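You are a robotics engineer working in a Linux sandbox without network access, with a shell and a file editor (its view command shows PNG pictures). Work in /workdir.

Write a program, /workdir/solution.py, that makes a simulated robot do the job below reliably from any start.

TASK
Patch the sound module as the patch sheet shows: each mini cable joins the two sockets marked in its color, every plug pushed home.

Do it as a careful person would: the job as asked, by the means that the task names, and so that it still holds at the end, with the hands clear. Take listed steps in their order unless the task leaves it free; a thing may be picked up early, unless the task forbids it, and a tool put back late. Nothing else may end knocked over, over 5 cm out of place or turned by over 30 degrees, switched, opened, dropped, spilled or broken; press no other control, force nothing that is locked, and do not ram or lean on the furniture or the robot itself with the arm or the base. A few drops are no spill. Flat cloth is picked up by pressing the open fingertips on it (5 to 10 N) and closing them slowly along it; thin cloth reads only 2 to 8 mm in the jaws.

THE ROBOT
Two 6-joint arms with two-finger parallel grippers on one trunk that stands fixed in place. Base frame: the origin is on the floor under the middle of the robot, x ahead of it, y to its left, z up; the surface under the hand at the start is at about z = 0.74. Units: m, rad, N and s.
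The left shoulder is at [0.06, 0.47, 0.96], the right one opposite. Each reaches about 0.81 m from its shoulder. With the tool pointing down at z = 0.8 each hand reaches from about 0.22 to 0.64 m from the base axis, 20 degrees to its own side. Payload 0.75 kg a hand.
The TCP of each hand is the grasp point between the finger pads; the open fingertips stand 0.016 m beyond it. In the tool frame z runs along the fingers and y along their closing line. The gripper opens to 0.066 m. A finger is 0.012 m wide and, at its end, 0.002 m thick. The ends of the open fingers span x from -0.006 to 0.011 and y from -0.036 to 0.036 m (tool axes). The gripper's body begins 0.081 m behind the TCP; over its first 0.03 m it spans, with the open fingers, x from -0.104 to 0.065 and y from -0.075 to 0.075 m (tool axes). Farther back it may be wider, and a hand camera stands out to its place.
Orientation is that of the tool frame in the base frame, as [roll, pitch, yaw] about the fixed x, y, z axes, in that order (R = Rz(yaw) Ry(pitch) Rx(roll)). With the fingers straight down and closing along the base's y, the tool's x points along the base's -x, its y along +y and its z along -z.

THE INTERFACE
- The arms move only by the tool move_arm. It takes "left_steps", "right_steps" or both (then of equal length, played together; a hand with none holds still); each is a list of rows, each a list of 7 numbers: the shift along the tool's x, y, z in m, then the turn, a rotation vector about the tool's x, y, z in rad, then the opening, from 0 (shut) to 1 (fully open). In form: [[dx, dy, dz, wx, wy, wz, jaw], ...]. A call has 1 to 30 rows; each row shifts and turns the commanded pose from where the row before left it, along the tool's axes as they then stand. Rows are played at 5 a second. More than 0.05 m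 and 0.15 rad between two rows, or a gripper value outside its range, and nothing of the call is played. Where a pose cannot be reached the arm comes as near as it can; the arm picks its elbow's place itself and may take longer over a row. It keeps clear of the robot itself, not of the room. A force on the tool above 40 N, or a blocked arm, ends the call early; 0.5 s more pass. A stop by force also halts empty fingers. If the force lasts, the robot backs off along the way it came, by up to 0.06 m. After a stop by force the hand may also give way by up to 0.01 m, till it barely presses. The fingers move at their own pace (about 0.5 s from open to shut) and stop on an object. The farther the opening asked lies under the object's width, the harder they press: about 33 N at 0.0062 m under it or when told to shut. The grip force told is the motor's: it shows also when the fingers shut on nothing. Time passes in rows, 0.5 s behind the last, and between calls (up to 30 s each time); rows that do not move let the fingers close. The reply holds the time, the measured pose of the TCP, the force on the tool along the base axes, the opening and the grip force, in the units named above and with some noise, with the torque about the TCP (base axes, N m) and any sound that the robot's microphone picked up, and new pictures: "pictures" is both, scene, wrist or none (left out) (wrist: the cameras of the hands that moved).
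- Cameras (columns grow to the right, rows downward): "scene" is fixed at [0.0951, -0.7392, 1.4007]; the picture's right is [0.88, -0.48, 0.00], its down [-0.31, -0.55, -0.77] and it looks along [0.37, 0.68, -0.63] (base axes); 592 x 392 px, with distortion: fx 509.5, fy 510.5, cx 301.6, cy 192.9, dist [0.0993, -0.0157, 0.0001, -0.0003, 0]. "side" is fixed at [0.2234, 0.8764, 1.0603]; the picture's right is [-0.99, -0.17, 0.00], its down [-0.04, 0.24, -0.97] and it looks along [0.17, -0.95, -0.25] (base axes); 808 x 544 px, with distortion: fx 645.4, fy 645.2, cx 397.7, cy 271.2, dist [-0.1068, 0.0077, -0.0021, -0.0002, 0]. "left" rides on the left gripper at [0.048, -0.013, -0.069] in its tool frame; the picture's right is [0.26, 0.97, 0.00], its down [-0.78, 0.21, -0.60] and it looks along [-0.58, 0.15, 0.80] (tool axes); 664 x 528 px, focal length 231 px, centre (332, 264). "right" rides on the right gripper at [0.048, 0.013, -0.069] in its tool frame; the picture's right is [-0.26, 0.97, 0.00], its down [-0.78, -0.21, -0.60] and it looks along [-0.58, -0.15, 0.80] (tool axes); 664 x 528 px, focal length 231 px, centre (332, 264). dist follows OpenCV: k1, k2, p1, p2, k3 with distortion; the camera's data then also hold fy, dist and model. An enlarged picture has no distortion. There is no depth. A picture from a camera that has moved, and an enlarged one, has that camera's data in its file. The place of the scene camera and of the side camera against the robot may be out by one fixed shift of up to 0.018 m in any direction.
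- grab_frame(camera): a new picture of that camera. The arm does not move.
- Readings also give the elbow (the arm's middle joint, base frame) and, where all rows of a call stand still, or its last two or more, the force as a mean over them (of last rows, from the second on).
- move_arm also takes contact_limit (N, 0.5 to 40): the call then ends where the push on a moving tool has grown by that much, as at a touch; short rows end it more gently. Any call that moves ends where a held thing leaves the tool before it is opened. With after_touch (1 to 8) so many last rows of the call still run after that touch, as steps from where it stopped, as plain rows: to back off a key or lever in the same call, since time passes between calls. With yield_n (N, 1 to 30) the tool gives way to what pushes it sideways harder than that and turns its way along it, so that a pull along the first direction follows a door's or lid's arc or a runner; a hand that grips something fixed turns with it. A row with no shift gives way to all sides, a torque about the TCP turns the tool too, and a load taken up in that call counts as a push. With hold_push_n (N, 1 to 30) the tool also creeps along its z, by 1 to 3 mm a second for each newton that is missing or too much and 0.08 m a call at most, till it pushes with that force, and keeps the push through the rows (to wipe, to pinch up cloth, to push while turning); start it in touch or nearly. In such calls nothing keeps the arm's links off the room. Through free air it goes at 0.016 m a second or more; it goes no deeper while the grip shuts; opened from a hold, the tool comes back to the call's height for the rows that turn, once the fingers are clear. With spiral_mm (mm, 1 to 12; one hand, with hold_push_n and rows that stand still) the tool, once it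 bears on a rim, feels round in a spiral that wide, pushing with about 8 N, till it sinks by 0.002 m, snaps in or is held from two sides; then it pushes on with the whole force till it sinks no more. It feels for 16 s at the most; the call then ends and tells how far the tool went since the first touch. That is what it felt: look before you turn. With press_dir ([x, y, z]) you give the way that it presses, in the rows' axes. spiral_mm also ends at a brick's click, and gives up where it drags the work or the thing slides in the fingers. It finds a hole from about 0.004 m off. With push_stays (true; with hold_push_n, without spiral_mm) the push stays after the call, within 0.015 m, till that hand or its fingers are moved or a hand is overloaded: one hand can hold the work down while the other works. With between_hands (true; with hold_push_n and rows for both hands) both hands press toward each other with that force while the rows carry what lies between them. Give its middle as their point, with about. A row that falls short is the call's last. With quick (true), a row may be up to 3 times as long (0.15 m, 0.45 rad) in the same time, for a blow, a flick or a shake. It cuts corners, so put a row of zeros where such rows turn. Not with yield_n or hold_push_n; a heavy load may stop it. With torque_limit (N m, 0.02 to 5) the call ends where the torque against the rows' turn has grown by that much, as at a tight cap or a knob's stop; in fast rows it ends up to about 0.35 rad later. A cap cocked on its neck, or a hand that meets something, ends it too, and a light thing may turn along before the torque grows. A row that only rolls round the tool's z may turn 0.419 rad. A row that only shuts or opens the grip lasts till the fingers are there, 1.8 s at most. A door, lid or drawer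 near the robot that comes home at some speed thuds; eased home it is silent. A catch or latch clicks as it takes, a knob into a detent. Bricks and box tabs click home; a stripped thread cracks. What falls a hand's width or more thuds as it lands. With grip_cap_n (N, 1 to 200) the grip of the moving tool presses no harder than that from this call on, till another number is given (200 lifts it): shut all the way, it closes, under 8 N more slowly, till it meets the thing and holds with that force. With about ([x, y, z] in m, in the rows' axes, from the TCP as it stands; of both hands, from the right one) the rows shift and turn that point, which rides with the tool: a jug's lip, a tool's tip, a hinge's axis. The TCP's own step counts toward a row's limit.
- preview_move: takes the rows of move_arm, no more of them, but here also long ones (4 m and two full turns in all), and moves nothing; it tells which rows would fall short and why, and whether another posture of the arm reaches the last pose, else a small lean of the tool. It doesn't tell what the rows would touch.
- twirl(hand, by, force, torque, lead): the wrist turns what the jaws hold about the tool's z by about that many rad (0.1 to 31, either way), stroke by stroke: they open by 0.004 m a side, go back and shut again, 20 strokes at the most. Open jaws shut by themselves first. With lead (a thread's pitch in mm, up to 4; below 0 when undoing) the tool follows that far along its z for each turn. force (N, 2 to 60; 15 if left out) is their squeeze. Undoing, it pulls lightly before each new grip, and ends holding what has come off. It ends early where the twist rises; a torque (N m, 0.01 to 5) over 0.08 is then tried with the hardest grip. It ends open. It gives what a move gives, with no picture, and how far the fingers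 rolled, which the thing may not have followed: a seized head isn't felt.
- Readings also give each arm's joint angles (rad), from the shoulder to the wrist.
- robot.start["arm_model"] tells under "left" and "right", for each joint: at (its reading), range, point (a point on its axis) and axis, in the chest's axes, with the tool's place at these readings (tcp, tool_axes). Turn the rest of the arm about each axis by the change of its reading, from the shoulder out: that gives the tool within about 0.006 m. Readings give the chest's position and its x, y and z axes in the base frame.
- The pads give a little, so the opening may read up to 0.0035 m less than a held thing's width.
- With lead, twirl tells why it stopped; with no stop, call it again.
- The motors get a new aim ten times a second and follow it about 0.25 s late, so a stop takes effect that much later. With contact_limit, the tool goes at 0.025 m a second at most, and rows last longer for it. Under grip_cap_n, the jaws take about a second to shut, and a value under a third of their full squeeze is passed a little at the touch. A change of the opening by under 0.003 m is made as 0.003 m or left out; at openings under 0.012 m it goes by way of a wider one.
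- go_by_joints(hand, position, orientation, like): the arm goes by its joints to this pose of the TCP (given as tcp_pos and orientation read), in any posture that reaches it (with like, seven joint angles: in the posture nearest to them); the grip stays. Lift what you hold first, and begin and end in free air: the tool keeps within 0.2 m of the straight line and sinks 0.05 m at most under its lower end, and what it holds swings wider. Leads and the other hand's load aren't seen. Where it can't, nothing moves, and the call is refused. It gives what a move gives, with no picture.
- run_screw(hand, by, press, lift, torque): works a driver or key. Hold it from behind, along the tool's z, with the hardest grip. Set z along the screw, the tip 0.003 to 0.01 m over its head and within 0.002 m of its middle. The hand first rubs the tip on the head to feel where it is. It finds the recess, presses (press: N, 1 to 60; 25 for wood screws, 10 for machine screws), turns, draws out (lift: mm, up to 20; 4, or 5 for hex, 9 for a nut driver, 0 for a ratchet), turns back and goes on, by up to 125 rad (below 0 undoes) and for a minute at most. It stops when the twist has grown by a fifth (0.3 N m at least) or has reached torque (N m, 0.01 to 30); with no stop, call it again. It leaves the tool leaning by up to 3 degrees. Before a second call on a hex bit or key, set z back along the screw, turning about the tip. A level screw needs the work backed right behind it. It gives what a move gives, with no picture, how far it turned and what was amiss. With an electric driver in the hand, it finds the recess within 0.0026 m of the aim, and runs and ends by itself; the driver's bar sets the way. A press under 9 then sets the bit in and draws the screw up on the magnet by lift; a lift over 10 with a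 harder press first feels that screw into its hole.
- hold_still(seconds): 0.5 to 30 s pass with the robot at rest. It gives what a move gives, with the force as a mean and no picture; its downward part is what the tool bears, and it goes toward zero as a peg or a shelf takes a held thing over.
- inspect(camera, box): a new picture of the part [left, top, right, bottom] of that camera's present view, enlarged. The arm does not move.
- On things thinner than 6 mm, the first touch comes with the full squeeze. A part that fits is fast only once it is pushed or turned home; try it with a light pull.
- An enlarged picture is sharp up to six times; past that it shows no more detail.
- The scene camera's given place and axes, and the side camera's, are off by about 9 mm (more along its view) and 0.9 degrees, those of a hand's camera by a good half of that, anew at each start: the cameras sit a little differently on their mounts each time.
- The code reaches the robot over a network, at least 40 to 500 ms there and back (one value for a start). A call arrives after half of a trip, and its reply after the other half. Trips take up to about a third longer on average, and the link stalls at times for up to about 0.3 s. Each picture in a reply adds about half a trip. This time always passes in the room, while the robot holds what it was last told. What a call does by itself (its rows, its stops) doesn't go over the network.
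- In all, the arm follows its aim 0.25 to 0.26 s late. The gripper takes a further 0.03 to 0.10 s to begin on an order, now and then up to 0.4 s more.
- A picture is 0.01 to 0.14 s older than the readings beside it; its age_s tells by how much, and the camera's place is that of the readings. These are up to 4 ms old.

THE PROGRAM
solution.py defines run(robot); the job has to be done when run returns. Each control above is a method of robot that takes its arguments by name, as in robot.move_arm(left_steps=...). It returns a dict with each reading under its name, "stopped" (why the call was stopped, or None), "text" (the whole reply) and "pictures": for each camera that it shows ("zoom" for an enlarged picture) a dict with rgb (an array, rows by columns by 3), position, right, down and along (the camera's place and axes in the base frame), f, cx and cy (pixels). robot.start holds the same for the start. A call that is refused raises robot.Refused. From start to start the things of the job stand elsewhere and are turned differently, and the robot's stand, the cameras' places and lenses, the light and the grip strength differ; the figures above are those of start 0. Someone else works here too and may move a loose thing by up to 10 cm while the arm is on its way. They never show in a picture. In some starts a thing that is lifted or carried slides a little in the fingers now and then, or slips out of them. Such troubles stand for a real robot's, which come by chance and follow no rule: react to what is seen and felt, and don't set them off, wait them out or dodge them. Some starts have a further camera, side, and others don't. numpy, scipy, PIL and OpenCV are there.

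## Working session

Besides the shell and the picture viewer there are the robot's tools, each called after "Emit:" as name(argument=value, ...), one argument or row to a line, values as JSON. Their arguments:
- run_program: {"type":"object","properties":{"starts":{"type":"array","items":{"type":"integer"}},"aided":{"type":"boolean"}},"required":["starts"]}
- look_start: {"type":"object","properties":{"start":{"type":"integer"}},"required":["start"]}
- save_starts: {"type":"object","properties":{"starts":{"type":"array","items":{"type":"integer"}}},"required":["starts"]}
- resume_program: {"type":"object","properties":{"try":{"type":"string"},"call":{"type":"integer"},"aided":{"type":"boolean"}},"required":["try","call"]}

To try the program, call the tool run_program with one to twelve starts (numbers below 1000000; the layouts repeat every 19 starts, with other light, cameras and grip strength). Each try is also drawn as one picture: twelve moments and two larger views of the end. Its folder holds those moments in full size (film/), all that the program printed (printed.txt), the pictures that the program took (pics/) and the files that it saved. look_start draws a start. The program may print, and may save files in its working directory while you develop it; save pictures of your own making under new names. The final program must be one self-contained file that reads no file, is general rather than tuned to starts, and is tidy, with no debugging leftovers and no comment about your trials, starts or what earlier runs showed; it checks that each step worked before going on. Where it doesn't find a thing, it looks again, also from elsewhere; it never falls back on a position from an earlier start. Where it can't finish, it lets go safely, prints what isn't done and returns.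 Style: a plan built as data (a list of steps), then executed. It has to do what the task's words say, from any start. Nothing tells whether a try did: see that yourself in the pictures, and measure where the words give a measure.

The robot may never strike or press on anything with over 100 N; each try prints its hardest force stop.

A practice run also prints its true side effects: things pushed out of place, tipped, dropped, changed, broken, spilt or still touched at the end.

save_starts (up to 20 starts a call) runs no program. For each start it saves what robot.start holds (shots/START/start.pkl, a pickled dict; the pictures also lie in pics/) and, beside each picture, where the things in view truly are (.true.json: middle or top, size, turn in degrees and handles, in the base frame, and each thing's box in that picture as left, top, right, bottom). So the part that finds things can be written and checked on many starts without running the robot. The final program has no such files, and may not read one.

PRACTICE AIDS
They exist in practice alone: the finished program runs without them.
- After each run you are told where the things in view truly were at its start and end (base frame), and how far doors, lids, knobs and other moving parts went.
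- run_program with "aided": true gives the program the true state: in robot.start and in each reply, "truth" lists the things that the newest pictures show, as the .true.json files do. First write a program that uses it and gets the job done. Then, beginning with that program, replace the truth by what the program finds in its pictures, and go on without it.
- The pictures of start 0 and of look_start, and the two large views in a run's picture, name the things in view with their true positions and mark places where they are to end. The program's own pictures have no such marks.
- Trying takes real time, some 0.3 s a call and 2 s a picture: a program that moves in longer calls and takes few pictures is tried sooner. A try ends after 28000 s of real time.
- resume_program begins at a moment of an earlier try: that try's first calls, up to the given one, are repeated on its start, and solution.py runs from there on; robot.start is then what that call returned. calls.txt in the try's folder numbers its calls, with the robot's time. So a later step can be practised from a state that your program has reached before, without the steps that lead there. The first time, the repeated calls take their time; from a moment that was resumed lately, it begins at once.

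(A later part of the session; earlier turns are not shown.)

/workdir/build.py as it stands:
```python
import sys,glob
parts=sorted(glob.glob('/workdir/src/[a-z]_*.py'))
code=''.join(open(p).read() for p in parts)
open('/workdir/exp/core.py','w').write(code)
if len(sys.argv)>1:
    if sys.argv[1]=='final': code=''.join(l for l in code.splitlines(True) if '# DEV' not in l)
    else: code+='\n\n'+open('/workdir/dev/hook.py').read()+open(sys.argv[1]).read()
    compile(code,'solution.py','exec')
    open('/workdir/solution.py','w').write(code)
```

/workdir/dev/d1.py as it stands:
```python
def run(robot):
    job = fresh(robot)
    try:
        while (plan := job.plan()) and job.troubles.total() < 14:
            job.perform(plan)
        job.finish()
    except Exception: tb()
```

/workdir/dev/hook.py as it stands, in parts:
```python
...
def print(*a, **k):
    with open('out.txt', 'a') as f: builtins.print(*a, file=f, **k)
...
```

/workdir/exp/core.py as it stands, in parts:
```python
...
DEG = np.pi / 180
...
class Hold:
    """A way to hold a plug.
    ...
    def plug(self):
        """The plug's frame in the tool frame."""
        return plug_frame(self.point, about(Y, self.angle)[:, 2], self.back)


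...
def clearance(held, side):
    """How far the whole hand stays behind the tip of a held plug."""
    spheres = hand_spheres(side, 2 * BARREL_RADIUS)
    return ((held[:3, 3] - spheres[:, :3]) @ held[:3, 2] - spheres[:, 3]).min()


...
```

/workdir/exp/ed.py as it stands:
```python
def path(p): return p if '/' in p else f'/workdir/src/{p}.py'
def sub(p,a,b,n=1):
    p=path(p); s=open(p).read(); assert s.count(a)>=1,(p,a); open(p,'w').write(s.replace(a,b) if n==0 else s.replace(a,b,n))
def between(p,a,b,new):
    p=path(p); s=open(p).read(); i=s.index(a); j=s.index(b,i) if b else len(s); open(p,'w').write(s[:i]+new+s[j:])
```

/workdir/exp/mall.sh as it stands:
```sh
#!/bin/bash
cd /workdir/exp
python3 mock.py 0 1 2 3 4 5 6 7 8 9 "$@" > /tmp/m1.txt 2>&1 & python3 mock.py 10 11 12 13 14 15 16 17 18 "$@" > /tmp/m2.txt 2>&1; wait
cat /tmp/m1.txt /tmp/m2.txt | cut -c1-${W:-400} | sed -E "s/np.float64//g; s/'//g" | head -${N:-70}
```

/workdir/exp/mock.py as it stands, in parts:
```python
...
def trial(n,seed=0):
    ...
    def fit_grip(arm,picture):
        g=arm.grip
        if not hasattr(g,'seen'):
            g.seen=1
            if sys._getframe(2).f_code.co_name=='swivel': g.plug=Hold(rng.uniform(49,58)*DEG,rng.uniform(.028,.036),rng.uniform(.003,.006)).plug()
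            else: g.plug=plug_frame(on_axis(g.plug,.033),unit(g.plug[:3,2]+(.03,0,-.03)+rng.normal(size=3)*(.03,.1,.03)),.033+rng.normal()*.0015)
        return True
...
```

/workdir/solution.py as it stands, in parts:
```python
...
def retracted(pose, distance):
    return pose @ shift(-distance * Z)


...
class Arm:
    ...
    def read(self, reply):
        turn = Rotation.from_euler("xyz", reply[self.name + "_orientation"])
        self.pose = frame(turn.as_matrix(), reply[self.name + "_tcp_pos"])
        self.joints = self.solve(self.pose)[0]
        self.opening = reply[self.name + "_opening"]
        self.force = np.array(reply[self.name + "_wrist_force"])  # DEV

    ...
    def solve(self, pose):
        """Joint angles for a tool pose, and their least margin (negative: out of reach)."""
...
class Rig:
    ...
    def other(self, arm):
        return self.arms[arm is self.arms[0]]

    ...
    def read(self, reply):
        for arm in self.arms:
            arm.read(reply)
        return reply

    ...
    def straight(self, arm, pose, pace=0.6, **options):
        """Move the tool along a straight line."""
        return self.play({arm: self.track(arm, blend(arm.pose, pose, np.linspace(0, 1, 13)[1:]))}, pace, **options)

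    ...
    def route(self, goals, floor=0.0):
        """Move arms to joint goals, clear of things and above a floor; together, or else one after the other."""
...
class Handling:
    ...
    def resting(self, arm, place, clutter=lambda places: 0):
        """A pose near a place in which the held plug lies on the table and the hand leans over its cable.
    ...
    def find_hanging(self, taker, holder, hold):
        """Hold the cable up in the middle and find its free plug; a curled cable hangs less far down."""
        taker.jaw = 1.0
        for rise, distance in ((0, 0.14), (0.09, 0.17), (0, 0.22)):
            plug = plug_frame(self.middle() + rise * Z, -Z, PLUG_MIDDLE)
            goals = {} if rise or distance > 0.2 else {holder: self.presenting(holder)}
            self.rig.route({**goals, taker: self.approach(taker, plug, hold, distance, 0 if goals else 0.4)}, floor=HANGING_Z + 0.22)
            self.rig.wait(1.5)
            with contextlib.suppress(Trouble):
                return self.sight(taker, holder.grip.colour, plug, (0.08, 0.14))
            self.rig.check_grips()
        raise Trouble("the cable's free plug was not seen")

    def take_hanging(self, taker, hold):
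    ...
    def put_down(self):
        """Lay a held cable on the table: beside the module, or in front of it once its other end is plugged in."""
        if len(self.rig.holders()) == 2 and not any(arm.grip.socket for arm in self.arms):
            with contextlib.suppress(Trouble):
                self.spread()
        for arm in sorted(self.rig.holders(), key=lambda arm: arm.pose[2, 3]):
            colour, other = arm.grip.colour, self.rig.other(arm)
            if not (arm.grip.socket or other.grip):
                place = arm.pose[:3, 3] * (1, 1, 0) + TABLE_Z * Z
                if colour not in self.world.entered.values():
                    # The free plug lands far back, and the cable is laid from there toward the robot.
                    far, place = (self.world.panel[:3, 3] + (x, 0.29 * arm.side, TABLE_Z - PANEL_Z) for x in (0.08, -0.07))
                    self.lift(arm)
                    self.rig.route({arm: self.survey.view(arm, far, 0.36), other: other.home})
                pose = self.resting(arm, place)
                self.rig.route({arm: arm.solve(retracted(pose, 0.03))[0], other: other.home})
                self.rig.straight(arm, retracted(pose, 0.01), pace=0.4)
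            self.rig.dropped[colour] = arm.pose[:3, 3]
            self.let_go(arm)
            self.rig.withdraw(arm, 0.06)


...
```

```bash
cd /workdir; sed -i 's/Hold(rng.uniform(49,58)\*DEG,rng.uniform(.028,.036),rng.uniform(.003,.006))/Hold(rng.uniform(57,63)*DEG,rng.uniform(.024,.029),rng.uniform(.002,.005))/' exp/mock.py; python3 build.py; time exp/mall.sh
```

```text
0 seated 12 t 660 cpu 12 {} gyrpbo
     {table: (-0.01, swivel.pick green, (left, [play, straight, swivel], 0, 2, [-0.18, 0.82, 1.65, -1.17, 0.92, -0.87])), plugs: (-0.006, take_standing purple l(0, 1)48, (left, [set_jaw, shut, take_standing], 0, 1, [-1.04, 0.6, 1.82, 1.5, 0.54, -2.05]))}
    ! red: there is no clear way for the hands
1 seated 12 t 670 cpu 13 {red: 1} gypbro
     {margin: (-0.038, take_standing purple l(0, 1)48, (left, [play, straight, bring], 2, 3, [-1.16, 0.64, 1.76, 1.88, 0.21, -2.08])), table: (-0.008, swivel.pick purple, (left, [play, straight, swivel], 0, 2, [-0.55, 0.75, 1.82, -0.78, 1.19, -0.53])), plugs: (-0.01, enter red r(2, 4)48, (right, [nudge, peck, enter], 0, 10, [0.28, 0.71, 1.78, 1.33, 1.12, -2.37])
2 seated 12 t 639 cpu 12 {} gyrpbo
     {table: (-0.008, swivel.pick yellow, (left, [play, straight, swivel], 0, 2, [0.15, 0.79, 1.71, -0.28, 1.43, -0.22])), plugs: (-0.006, take_standing red r(2, 4)48, (right, [set_jaw, shut, take_standing], 0, 1, [1.0, 0.7, 1.61, -1.37, 0.46, 1.8]))}
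3 seated 12 t 635 cpu 12 {} gyrpbo
     {table: (-0.009, swivel.pick orange, (right, [play, straight, swivel], 0, 2, [0.06, 0.88, 1.51, 0.24, 1.56, 0.22])), plugs: (-0.006, take_standing red r(2, 4)48, (right, [set_jaw, shut, take_standing], 0, 1, [0.82, 0.9, 1.2, -0.98, 0.48, 1.3]))}
4 seated 12 t 642 cpu 12 {} gyrpbo
     {table: (-0.009, swivel.pick green, (left, [play, straight, swivel], 0, 2, [-0.1, 0.89, 1.48, -0.78, 1.29, -0.71])), module: (-0.001, push_home green l(1, 1)48, (left, [set_jaw, let_go, push_home], 0, 1, [-1.06, 0.64, 1.98, 1.95, 0.82, -2.56])), plugs: (-0.006, take_standing red r(2, 4)48, (right, [set_jaw, shut, take_standing], 0, 1, [0.95, 0.7, 1.6, -1.37
5 seated 12 t 650 cpu 12 {} gyrpbo
     {table: (-0.01, swivel.pick green, (left, [play, straight, swivel], 0, 2, [0.0, 0.91, 1.45, -0.72, 1.35, -0.67])), plugs: (-0.006, take_standing red r(2, 4)48, (right, [set_jaw, shut, take_standing], 0, 1, [0.87, 1.0, 0.98, -0.73, 0.47, 0.96]))}
6 seated 12 t 649 cpu 12 {} gyrpbo
     {table: (-0.009, swivel.pick green, (left, [play, straight, swivel], 0, 2, [-0.24, 0.81, 1.68, -0.9, 1.15, -0.69])), plugs: (-0.005, take_standing orange r(1, 5)48, (right, [set_jaw, shut, take_standing], 0, 1, [0.49, 0.61, 1.8, 1.51, 0.5, -2.02]))}
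7 seated 12 t 627 cpu 11 {} gyrpbo
     {table: (-0.008, swivel.pick orange, (right, [play, straight, swivel], 0, 2, [0.06, 0.88, 1.5, 0.24, 1.56, 0.22])), plugs: (-0.006, take_standing red r(2, 4)48, (right, [set_jaw, shut, take_standing], 0, 1, [0.86, 1.02, 0.95, -0.77, 0.53, 1.05]))}
8 seated 12 t 641 cpu 11 {} gypbro
     {table: (0.004, swivel.pick green, (left, [play, straight, swivel], 0, 2, [-0.41, 0.88, 1.45, -0.94, 1.15, -0.9])), plugs: (-0.008, enter red r(2, 4)48, (right, [nudge, peck, enter], 6, 10, [0.28, 0.66, 1.88, 1.48, 0.99, -2.33]))}
9 seated 12 t 676 cpu 12 {} gbyrpo
     {margin: (-0.038, enter purple l(0, 1)48, (left, [nudge, peck, enter], 6, 10, [-0.52, 0.44, 2.56, -2.12, 1.0, 2.99])), table: (-0.008, swivel.pick blue, (right, [play, straight, swivel], 0, 2, [0.58, 0.79, 1.73, 0.96, 1.09, 0.69])), plugs: (-0.007, enter red r(2, 4)48, (right, [nudge, peck, enter], 2, 10, [0.81, 0.74, 1.68, 1.75, 0.64, -2.18]))}
{find_module: 3, read_sheet: 3, find_cables: 4, pick_up: 73, swivel.pick: 75, lift: 69, take_hanging: 89, spread: 35, take_ends: 5, hover: 92, enter: 105, push_home: 92, take_standing: 29, finish: 3}
10 seated 12 t 657 cpu 12 {} gyrpbo
     {table: (-0.009, swivel.pick blue, (right, [play, straight, swivel], 0, 2, [0.64, 0.92, 1.42, 0.63, 1.43, 0.6])), module: (-0.003, push_home green l(1, 1)48, (left, [set_jaw, let_go, push_home], 0, 1, [-1.0, 0.6, 2.1, 1.89, 0.9, -2.63])), plugs: (-0.006, take_standing purple l(0, 1)48, (left, [set_jaw, shut, take_standing], 0, 1, [-1.07, 0.54, 1.95, 1.18, 0
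11 seated 12 t 618 cpu 12 {} gyrpbo
     {plugs: (-0.006, take_standing red r(2, 4)48, (right, [set_jaw, shut, take_standing], 0, 1, [0.95, 0.55, 1.93, -1.76, 0.43, 2.19]))}
12 seated 12 t 654 cpu 12 {} gyrpbo
     {margin: (-0.074, push_home blue l(0, 4)55, (left, [press, drive, push_home], 2, 7, [-1.12, 1.24, 0.62, 0.81, 0.52, -1.01])), table: (-0.009, swivel.pick purple, (left, [play, straight, swivel], 0, 2, [-0.21, 0.83, 1.64, -1.03, 1.05, -0.8])), plugs: (-0.005, take_standing orange r(1, 5)48, (right, [set_jaw, shut, take_standing], 0, 1, [0.31, 0.51, 2.01, 1.6
13 seated 12 t 646 cpu 12 {} gyrpbo
     {table: (-0.01, swivel.pick purple, (left, [play, straight, swivel], 0, 2, [0.11, 0.92, 1.43, -0.81, 1.28, -0.76])), module: (-0.002, push_home red r(2, 4)48, (right, [set_jaw, let_go, push_home], 0, 1, [0.94, 0.83, 1.55, -1.99, 0.57, 2.33])), plugs: (-0.006, take_standing red r(2, 4)48, (right, [set_jaw, shut, take_standing], 0, 1, [0.9, 0.8, 1.39, -1.16, 
14 seated 12 t 662 cpu 12 {} gyrpbo
     {table: (-0.01, swivel.pick green, (left, [play, straight, swivel], 0, 2, [-0.28, 0.92, 1.43, -1.01, 1.07, -0.94])), module: (-0.0, push_home green l(1, 1)48, (left, [set_jaw, let_go, push_home], 0, 1, [-1.0, 0.8, 1.6, 1.85, 0.66, -2.29])), plugs: (-0.005, take_standing orange r(1, 5)48, (right, [set_jaw, shut, take_standing], 0, 1, [0.44, 0.59, 1.85, 1.52,
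15 seated 12 t 656 cpu 12 {} gyrpbo
     {table: (-0.007, swivel.pick purple, (left, [play, straight, swivel], 0, 2, [-0.19, 0.77, 1.78, -0.33, 1.38, -0.25])), plugs: (-0.006, take_standing red r(2, 4)48, (right, [set_jaw, shut, take_standing], 0, 1, [1.05, 0.7, 1.62, -1.36, 0.5, 1.82]))}
16 seated 12 t 648 cpu 12 {} gyrpbo
     {table: (-0.009, swivel.pick blue, (right, [play, straight, swivel], 0, 2, [0.16, 0.85, 1.59, 0.99, 1.09, 0.8])), plugs: (-0.005, take_standing orange r(1, 5)48, (right, [set_jaw, shut, take_standing], 0, 1, [0.53, 0.6, 1.81, 1.49, 0.54, -2.04]))}
17 seated 12 t 664 cpu 11 {} gyrpbo
     {table: (-0.009, swivel.pick orange, (right, [play, straight, swivel], 0, 2, [0.06, 0.88, 1.51, 0.24, 1.56, 0.22])), module: (-0.001, push_home green l(1, 1)48, (left, [set_jaw, let_go, push_home], 0, 1, [-1.02, 0.56, 2.18, 1.89, 0.91, -2.67])), plugs: (-0.006, take_standing green r(1, 2)48, (right, [set_jaw, shut, take_standing], 0, 1, [1.17, 1.12, 0.75, -
18 seated 12 t 660 cpu 12 {} gyrpbo
     {table: (-0.009, swivel.pick purple, (left, [play, straight, swivel], 0, 2, [-0.15, 0.88, 1.5, -0.81, 1.26, -0.73])), plugs: (-0.005, take_standing orange r(1, 5)48, (right, [set_jaw, shut, take_standing], 0, 1, [0.43, 0.53, 1.96, 1.62, 0.54, -2.2]))}
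{find_module: 2, read_sheet: 2, find_cables: 4, pick_up: 71, swivel.pick: 75, lift: 78, take_hanging: 86, spread: 35, take_ends: 5, hover: 73, enter: 102, push_home: 95, take_standing: 29, finish: 3}
real	2m0.164s
user	3m45.200s
sys	0m0.782s
```

```bash
cd /workdir/exp; python3 mock.py 1 -v 2>&1 | grep -v "option\|aim\|pin \|home \|over \|touch\|regrip\|standing\|drive\|panel\|try " | cut -c1-200 | sed -n '1,200p' | grep -n -B14 -A6 "no clear"; for n in 0 8; do python3 mock.py $n -v 2>&1 | grep -c "^take_hanging"; done
```

```text
90-resting red
91-   resting [0.    0.    0.002] 105 0.9 [-0.4  0.4 -0.3  0.7  0.4 -0.1] 0.075
92-swivel.pick red
93-   swivel 0.005 [0 0 0]
94-   swivel -0.002 [0 0 0]
95-   swivel -0.009 [0 0 0]
96-lift red
97-take_ends red 
98-take_hanging red
99-   approach -10 28 0.051 [-0.61 -0.06  1.81 -0.94  1.05  0.77] [0.31  0.    0.973] [ 0. -0. -1.]
100-   approach -10 28 0.052 [-0.65  0.02  1.88 -1.09  1.03  0.85] [0.279 0.022 0.973] [-0.15 -0.04 -0.99]
101-   shut 0.0095 [0 0 0]
102-spread red
103-plug_in red 
104:red: there is no clear way for the hands
105-plug_in red 
106-enter red r(2, 4)48
107-   shut 0.0095 [0 0 0]
108-plug_in red 
109-enter red l(0, 3)48
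110-pick_up orange 
6
6
```

```bash
cd /workdir; W=130 N=150 exp/mall.sh -f | grep -v "^     {" | grep -v "fault\|slipped out"
```

```text
    ! yellow: there is no clear way for the hands
0 seated 12 t 879 cpu 14 {green: 1, yellow: 2, red: 4} gyrpbo
    ! red: there is no clear way for the hands
1 seated 12 t 869 cpu 14 {yellow: 1, purple: 4, red: 2} gypbro
2 seated 12 t 822 cpu 14 {red: 1, purple: 1, blue: 4} gyrpbo
3 seated 12 t 858 cpu 15 {purple: 1, blue: 1, orange: 4} gyrpbo
    ! blue: the left hand cannot reach a free place on the table
    ! blue: the left hand cannot reach a free place on the table
    ! blue: the left hand cannot reach a free place on the table
    ! blue: the left hand cannot reach a free place on the table
    ! blue: the left hand cannot reach a free place on the table
    ! blue: the left hand cannot reach a free place on the table
    ! blue: the left hand cannot reach a free place on the table
    ! blue: the left hand cannot reach a free place on the table
    ! blue: the left hand cannot reach a free place on the table
    ! blue: the left hand cannot reach a free place on the table
    ! blue: the left hand cannot reach a free place on the table
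    ! orange: there is no clear way for the hands
    ! Not done: the blue cable is not patched.
4 seated 11 t 881 cpu 19 {green: 4, blue: 12, orange: 2} gyrpbo
5 seated 12 t 851 cpu 14 {green: 1, yellow: 4, orange: 1} gyrpbo
6 seated 12 t 844 cpu 14 {green: 1, yellow: 1, red: 4} gyrpbo
7 seated 12 t 843 cpu 14 {yellow: 1, red: 1, purple: 4} gyrpbo
8 seated 12 t 856 cpu 14 {purple: 1, blue: 4, red: 1} gypbro
    ! blue: the left hand cannot reach a free place on the table
    ! blue: the left hand cannot reach a free place on the table
    ! blue: the left hand cannot reach a free place on the table
    ! blue: the left hand cannot reach a free place on the table
    ! blue: the left hand cannot reach a free place on the table
    ! blue: the left hand cannot reach a free place on the table
    ! blue: the left hand cannot reach a free place on the table
    ! blue: the left hand cannot reach a free place on the table
    ! blue: the left hand cannot reach a free place on the table
    ! blue: the left hand cannot reach a free place on the table
    ! blue: the left hand cannot reach a free place on the table
    ! purple: there is no clear way for the hands
    ! purple: there is no clear way for the hands
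    ! Not done: the blue cable is not patched.
9 seated 11 t 856 cpu 17 {blue: 12, purple: 3, orange: 4} gbyrpo
{find_module: 3, read_sheet: 3, find_cables: 4, pick_up: 83, swivel.pick: 99, lift: 87, take_hanging: 125, spread:
10 seated 12 t 850 cpu 14 {green: 4, blue: 1, orange: 1} gyrpbo
11 seated 12 t 835 cpu 14 {green: 1, yellow: 4, orange: 1} gyrpbo
12 seated 12 t 847 cpu 14 {green: 1, yellow: 1, red: 4} gyrpbo
13 seated 12 t 851 cpu 14 {yellow: 1, red: 1, purple: 4} gyrpbo
14 seated 12 t 868 cpu 15 {red: 1, purple: 1, blue: 4} gyrpbo
    ! blue: the left hand cannot reach a free place on the table
    ! blue: the left hand cannot reach a free place on the table
    ! blue: the left hand cannot reach a free place on the table
    ! blue: the left hand cannot reach a free place on the table
    ! blue: the left hand cannot reach a free place on the table
    ! blue: the left hand cannot reach a free place on the table
    ! blue: the left hand cannot reach a free place on the table
    ! blue: the left hand cannot reach a free place on the table
    ! blue: the left hand cannot reach a free place on the table
    ! blue: the left hand cannot reach a free place on the table
    ! blue: the left hand cannot reach a free place on the table
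    ! Not done: the blue cable is not patched.
15 seated 11 t 834 cpu 18 {purple: 1, blue: 12, orange: 4} gyrpbo
16 seated 12 t 857 cpu 15 {green: 4, blue: 1, orange: 1} gyrpbo
17 seated 12 t 863 cpu 14 {green: 1, yellow: 4, orange: 1} gyrpbo
18 seated 12 t 864 cpu 14 {green: 1, yellow: 1, red: 4} gyrpbo
{find_module: 2, read_sheet: 2, find_cables: 4, pick_up: 85, swivel.pick: 113, lift: 97, take_hanging: 118, spread
```

```bash
cd /workdir/exp; python3 - <<'E'
from core import *
for th in (55,58,61,64,67,70):
    print(th,[(b,d,round(clearance(Hold(th*DEG,b/1e3,d/1e3).plug(),1)*1e3,1)) for b in (23,26,29) for d in (2,5)])
E
cd ..; grep -h -A3 "swivel 0" runs/030_start*/out.txt | grep "grip" | head -40
```

```text
55 [(23, 2, np.float64(19.2)), (23, 5, np.float64(17.5)), (26, 2, np.float64(22.2)), (26, 5, np.float64(20.5)), (29, 2, np.float64(25.2)), (29, 5, np.float64(23.5))]
58 [(23, 2, np.float64(13.8)), (23, 5, np.float64(12.2)), (26, 2, np.float64(16.8)), (26, 5, np.float64(15.2)), (29, 2, np.float64(19.8)), (29, 5, np.float64(18.2))]
61 [(23, 2, np.float64(8.3)), (23, 5, np.float64(6.9)), (26, 2, np.float64(11.3)), (26, 5, np.float64(9.9)), (29, 2, np.float64(14.3)), (29, 5, np.float64(12.9))]
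64 [(23, 2, np.float64(2.8)), (23, 5, np.float64(1.5)), (26, 2, np.float64(5.8)), (26, 5, np.float64(4.5)), (29, 2, np.float64(8.8)), (29, 5, np.float64(7.5))]
67 [(23, 2, np.float64(-2.6)), (23, 5, np.float64(-3.8)), (26, 2, np.float64(0.4)), (26, 5, np.float64(-0.8)), (29, 2, np.float64(3.4)), (29, 5, np.float64(2.2))]
70 [(23, 2, np.float64(-8.0)), (23, 5, np.float64(-9.1)), (26, 2, np.float64(-5.0)), (26, 5, np.float64(-6.1)), (29, 2, np.float64(-2.0)), (29, 5, np.float64(-3.1))]
```

```bash
cd /workdir; ls runs | tail -15; for d in runs/030_start*; do grep -A12 "\] swivel" $d/out.txt | grep -E "grip|swivel " | tr '\n' '|' | cut -c1-420; echo; done
```

```text
029_start21
029_start22
029_start23
030_start24
030_start25
030_start26
030_start27
030_start28
030_start29
030_start30
030_start31
030_start32
030_start33
030_start34
030_start35
[18 t=27 cpu=12 w=22:23:53] swivel left|   swivel 43 0.0137 [ 1.8  9.7 21.9]|   grip 1.09 back 32.6 depth 3.5 [70.3 -2.2]|   swivel 43 0.0138 [ 1.3  5.2 14.2]|   grip 1.11 back 32.6 depth 3.4 [70.5 -2.4]|   swivel 43 0.0139 [ 0.   5.8 14. ]|   grip 1.12 back 32.6 depth 3.5 [70.4 -2.1]|

[18 t=32 cpu=12 w=22:23:06] swivel left|   swivel 43 0.0048 [0.4 1.2 2.6]|   grip 1.07 back 32.7 depth 3.1 [71.3 -2.5]|   swivel 43 0.0033 [0.8 1.9 9.7]|   grip 1.06 back 32.7 depth 3.2 [68.6 -2.9]|   swivel 43 0.0034 [-0.3  3.  11.6]|   grip 1.03 back 32.7 depth 3.0 [68.6 -3.1]|

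[27 t=40 cpu=12 w=22:24:26] swivel left|   swivel 43 0.0058 [ 2.6  7.1 12.2]|   grip 1.11 back 32.0 depth 3.9 [65.7 -0. ]|   swivel 47 0.006 [-5.1  5.1 11.7]|   grip 1.12 back 32.4 depth 5.2 [62.2 -0. ]|   swivel 49 0.0094 [-6.6  2.6 19.9]|   grip 1.16 back 31.9 depth 3.5 [63.4 -0.6]|[144 t=202 cpu=26 w=22:47:18] swivel right|   swivel 43 0.001 [ 2.6 -1.4  1.8]|   grip 1.13 back 34.1 depth 0.6 [81.1 -2.8]|   swivel 4

[18 t=30 cpu=12 w=22:22:06] swivel left|   swivel 43 0.0154 [-8.7 11.5 18.3]|   grip 1.03 back 32.3 depth 3.0 [69.  -2.4]|   swivel 43 0.0154 [-5.1  4.3  8. ]|   grip 1.02 back 32.3 depth 3.1 [69.1 -2.5]|   swivel 43 0.0152 [-9.2  7.7 12.7]|   grip 0.98 back 32.0 depth 2.1 [67.1 -0.9]|[115 t=174 cpu=23 w=22:42:50] swivel right|   swivel 43 0.006 [8.3 0.8 0.6]|   grip 1.0 back 32.9 depth 4.8 [67.2  1.3]|   swivel 47 0

[18 t=32 cpu=11 w=22:23:59] swivel left|   swivel 43 0.0087 [-8.1  6.9 14.2]|   grip 0.97 back 30.8 depth 3.1 [63.2  0.1]|   swivel 47 0.009 [-6.8  3.1  9.5]|   grip 0.97 back 31.2 depth 4.1 [60.8  0.1]|   swivel 49 0.0137 [-10.4   2.9  19.5]|   grip 1.11 back 31.3 depth 4.2 [60.9 -0. ]|[118 t=186 cpu=21 w=22:43:49] swivel right|   swivel 43 0.0087 [ 5.4 -6.4 15.6]|   grip 1.05 back 30.8 depth 3.2 [65.3  1.4]|   swiv

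[22 t=40 cpu=12 w=22:24:23] swivel left|   swivel 43 0.013 [-1.1  0.6  2.3]|   grip 0.97 back 28.5 depth -6.0 [68.4  3.6]|   swivel 43 0.0129 [-7.5 17.1 28. ]|   grip 1.15 back 28.4 depth -5.8 [66.  4.]|   swivel 47 0.0136 [-6.3 16.1 26.4]|   grip 1.17 back 28.5 depth -6.0 [64.6  2.8]|[122 t=210 cpu=23 w=22:48:36] swivel right|   swivel 43 0.0049 [-0.3 -3.8  6.1]|   grip 1.13 back 31.9 depth 3.5 [67. -1.]|   swivel 4

[20 t=28 cpu=12 w=22:22:58] swivel left|   swivel 43 0.0027 [ 2.1 -0.8  1.1]|   grip 1.15 back 35.9 depth 4.5 [ 90.9 179.4]|   swivel 43 -0.001 [ 1.6 -0.1  7.7]|   grip 1.13 back 35.4 depth 2.8 [87.5  5.9]|   swivel 43 -0.0027 [ 5.5  1.5 13.5]|   grip 1.11 back 35.7 depth 3.4 [82.1 -0.8]|

[24 t=37 cpu=12 w=22:23:28] swivel left|   swivel 43 0.0192 [-9.4 12.6 21.1]|   grip 0.89 back 31.5 depth 3.8 [67.7 -1.9]|   swivel 47 0.0206 [-7.8  5.3  9.3]|   grip 0.88 back 31.8 depth 4.7 [63.6 -0.9]|   swivel 49 0.0214 [-8.5  4.3  7.4]|   grip 0.89 back 31.8 depth 4.8 [63.8 -1.9]|[120 t=177 cpu=23 w=22:42:57] swivel right|   swivel 43 0.0071 [-4.8  0.1  3.1]|   grip 1.1 back 34.2 depth 3.8 [71.4 -1.7]|   swivel 

[24 t=32 cpu=12 w=22:23:14] swivel left|   swivel 43 0.0104 [10.   1.7 14.6]|   grip 1.01 back 33.8 depth -4.5 [73.1  4.2]|   swivel 43 0.0104 [ 6.4  2.7 13.4]|   grip 1.2 back 33.8 depth -4.6 [73.2  4.1]|   swivel 43 0.0105 [ 3.9  3.6 10.6]|   grip 1.21 back 33.8 depth -5.0 [73.5  4. ]|[124 t=156 cpu=22 w=22:39:42] swivel right|   swivel 43 0.0078 [ 0.6 -7.9 14.5]|   grip 1.09 back 31.6 depth 2.4 [66.2  1.2]|   swiv

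[20 t=30 cpu=13 w=22:22:10] swivel left|   swivel 43 0.0053 [-6.   4.3  4. ]|   grip 0.86 back 34.2 depth 3.8 [61.8 -2.3]|   swivel 47 0.0057 [-1.6  3.7  8.8]|   grip 0.87 back 33.3 depth 0.4 [61.6 -1.9]|   swivel 49 0.0115 [-9.3  7.5 17.2]|   grip 0.96 back 32.6 depth -2.1 [63.4 -3.3]|[109 t=156 cpu=23 w=22:39:45] swivel right|   swivel 43 0.0028 [ 2.6 -1.7  3. ]|   grip 1.04 back 32.8 depth 2.4 [73.3  0.7]|   swive

[18 t=30 cpu=13 w=22:22:07] swivel left|   swivel 43 0.0081 [ 4.6  7.1 14.6]|   grip 1.03 back 34.3 depth 0.1 [66.3 -0.9]|   swivel 47 0.0084 [-4.9  4.3 10.6]|   grip 1.05 back 34.5 depth 0.9 [63.6 -1.5]|   swivel 49 0.011 [-7.9  2.4 15.3]|   grip 1.06 back 34.4 depth 0.5 [60.5 -0.7]|[109 t=159 cpu=22 w=22:40:04] swivel right|   swivel 43 0.0115 [-5.9 -6.6 11.8]|   grip 1.06 back 31.4 depth 3.5 [67.3  2.1]|   swivel 

[26 t=40 cpu=14 w=22:22:39] swivel left|   swivel 43 0.0186 [0.4 0.8 1.8]|   grip 1.12 back 34.4 depth 4.1 [71.8 -3.1]|   swivel 43 0.0189 [ 4.8  6.2 18.7]|   grip 1.15 back 34.3 depth 3.8 [71.9 -3. ]|   swivel 43 0.019 [ 5.7  6.6 18.2]|   grip 1.15 back 34.5 depth 4.4 [71.6 -2.4]|[129 t=184 cpu=26 w=22:42:27] swivel right|   swivel 43 0.0056 [-0.8 -3.9  8.3]|   grip 1.11 back 31.5 depth 4.1 [66.9  1.6]|   swivel 47 
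```

```bash
cd /workdir; python3 - <<'E'
import sys; sys.path.insert(0,'exp')
from ed import *
sub('i_hold','''                pose = self.resting(arm, place)
                self.rig.route({arm: arm.solve(retracted(pose, 0.03))[0], other: other.home})
                self.rig.straight(arm, retracted(pose, 0.01), pace=0.4)
''','''                with contextlib.suppress(Trouble):
                    pose = self.resting(arm, place)
                    self.rig.route({arm: arm.solve(retracted(pose, 0.03))[0], other: other.home})
                    self.rig.straight(arm, retracted(pose, 0.01), pace=0.4)
''')
E
python3 build.py dev/d1.py; python3 -c "import ast;ast.parse(open('solution.py').read())"; rm -rf src_031; cp -r src src_031; cd exp; python3 mock.py 4 -f | cut -c1-200 | tail -8
```

```text
    ! blue: the left hand cannot reach a free place on the table
    ! blue: the left hand cannot reach a free place on the table
    ! blue: the left hand cannot reach a free place on the table
    ! orange: fault bad last
    ! Not done: the blue cable is not patched.
4 seated 11 t 1009 cpu 22 {'green': 4, 'blue': 12, 'orange': 1} gyrpbo
     {'table': (-0.009, 'swivel.pick green', ('left', ['play', 'straight', 'swivel'], 0, 2, [-0.1, 0.89, 1.48, -0.78, 1.29, -0.71])), 'deck': (0.005, 'pick_last orange ', ('left', ['play', 'straight',
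{'find_module': 2, 'read_sheet': 3, 'find_cables': 4, 'pick_up': 80, 'swivel.pick': 104, 'lift': 93, 'take_hanging': 121, 'spread': 46, 'take_ends': 6, 'plug_in': 9, 'put_down.pick': 57, 'hover': 66, 
```

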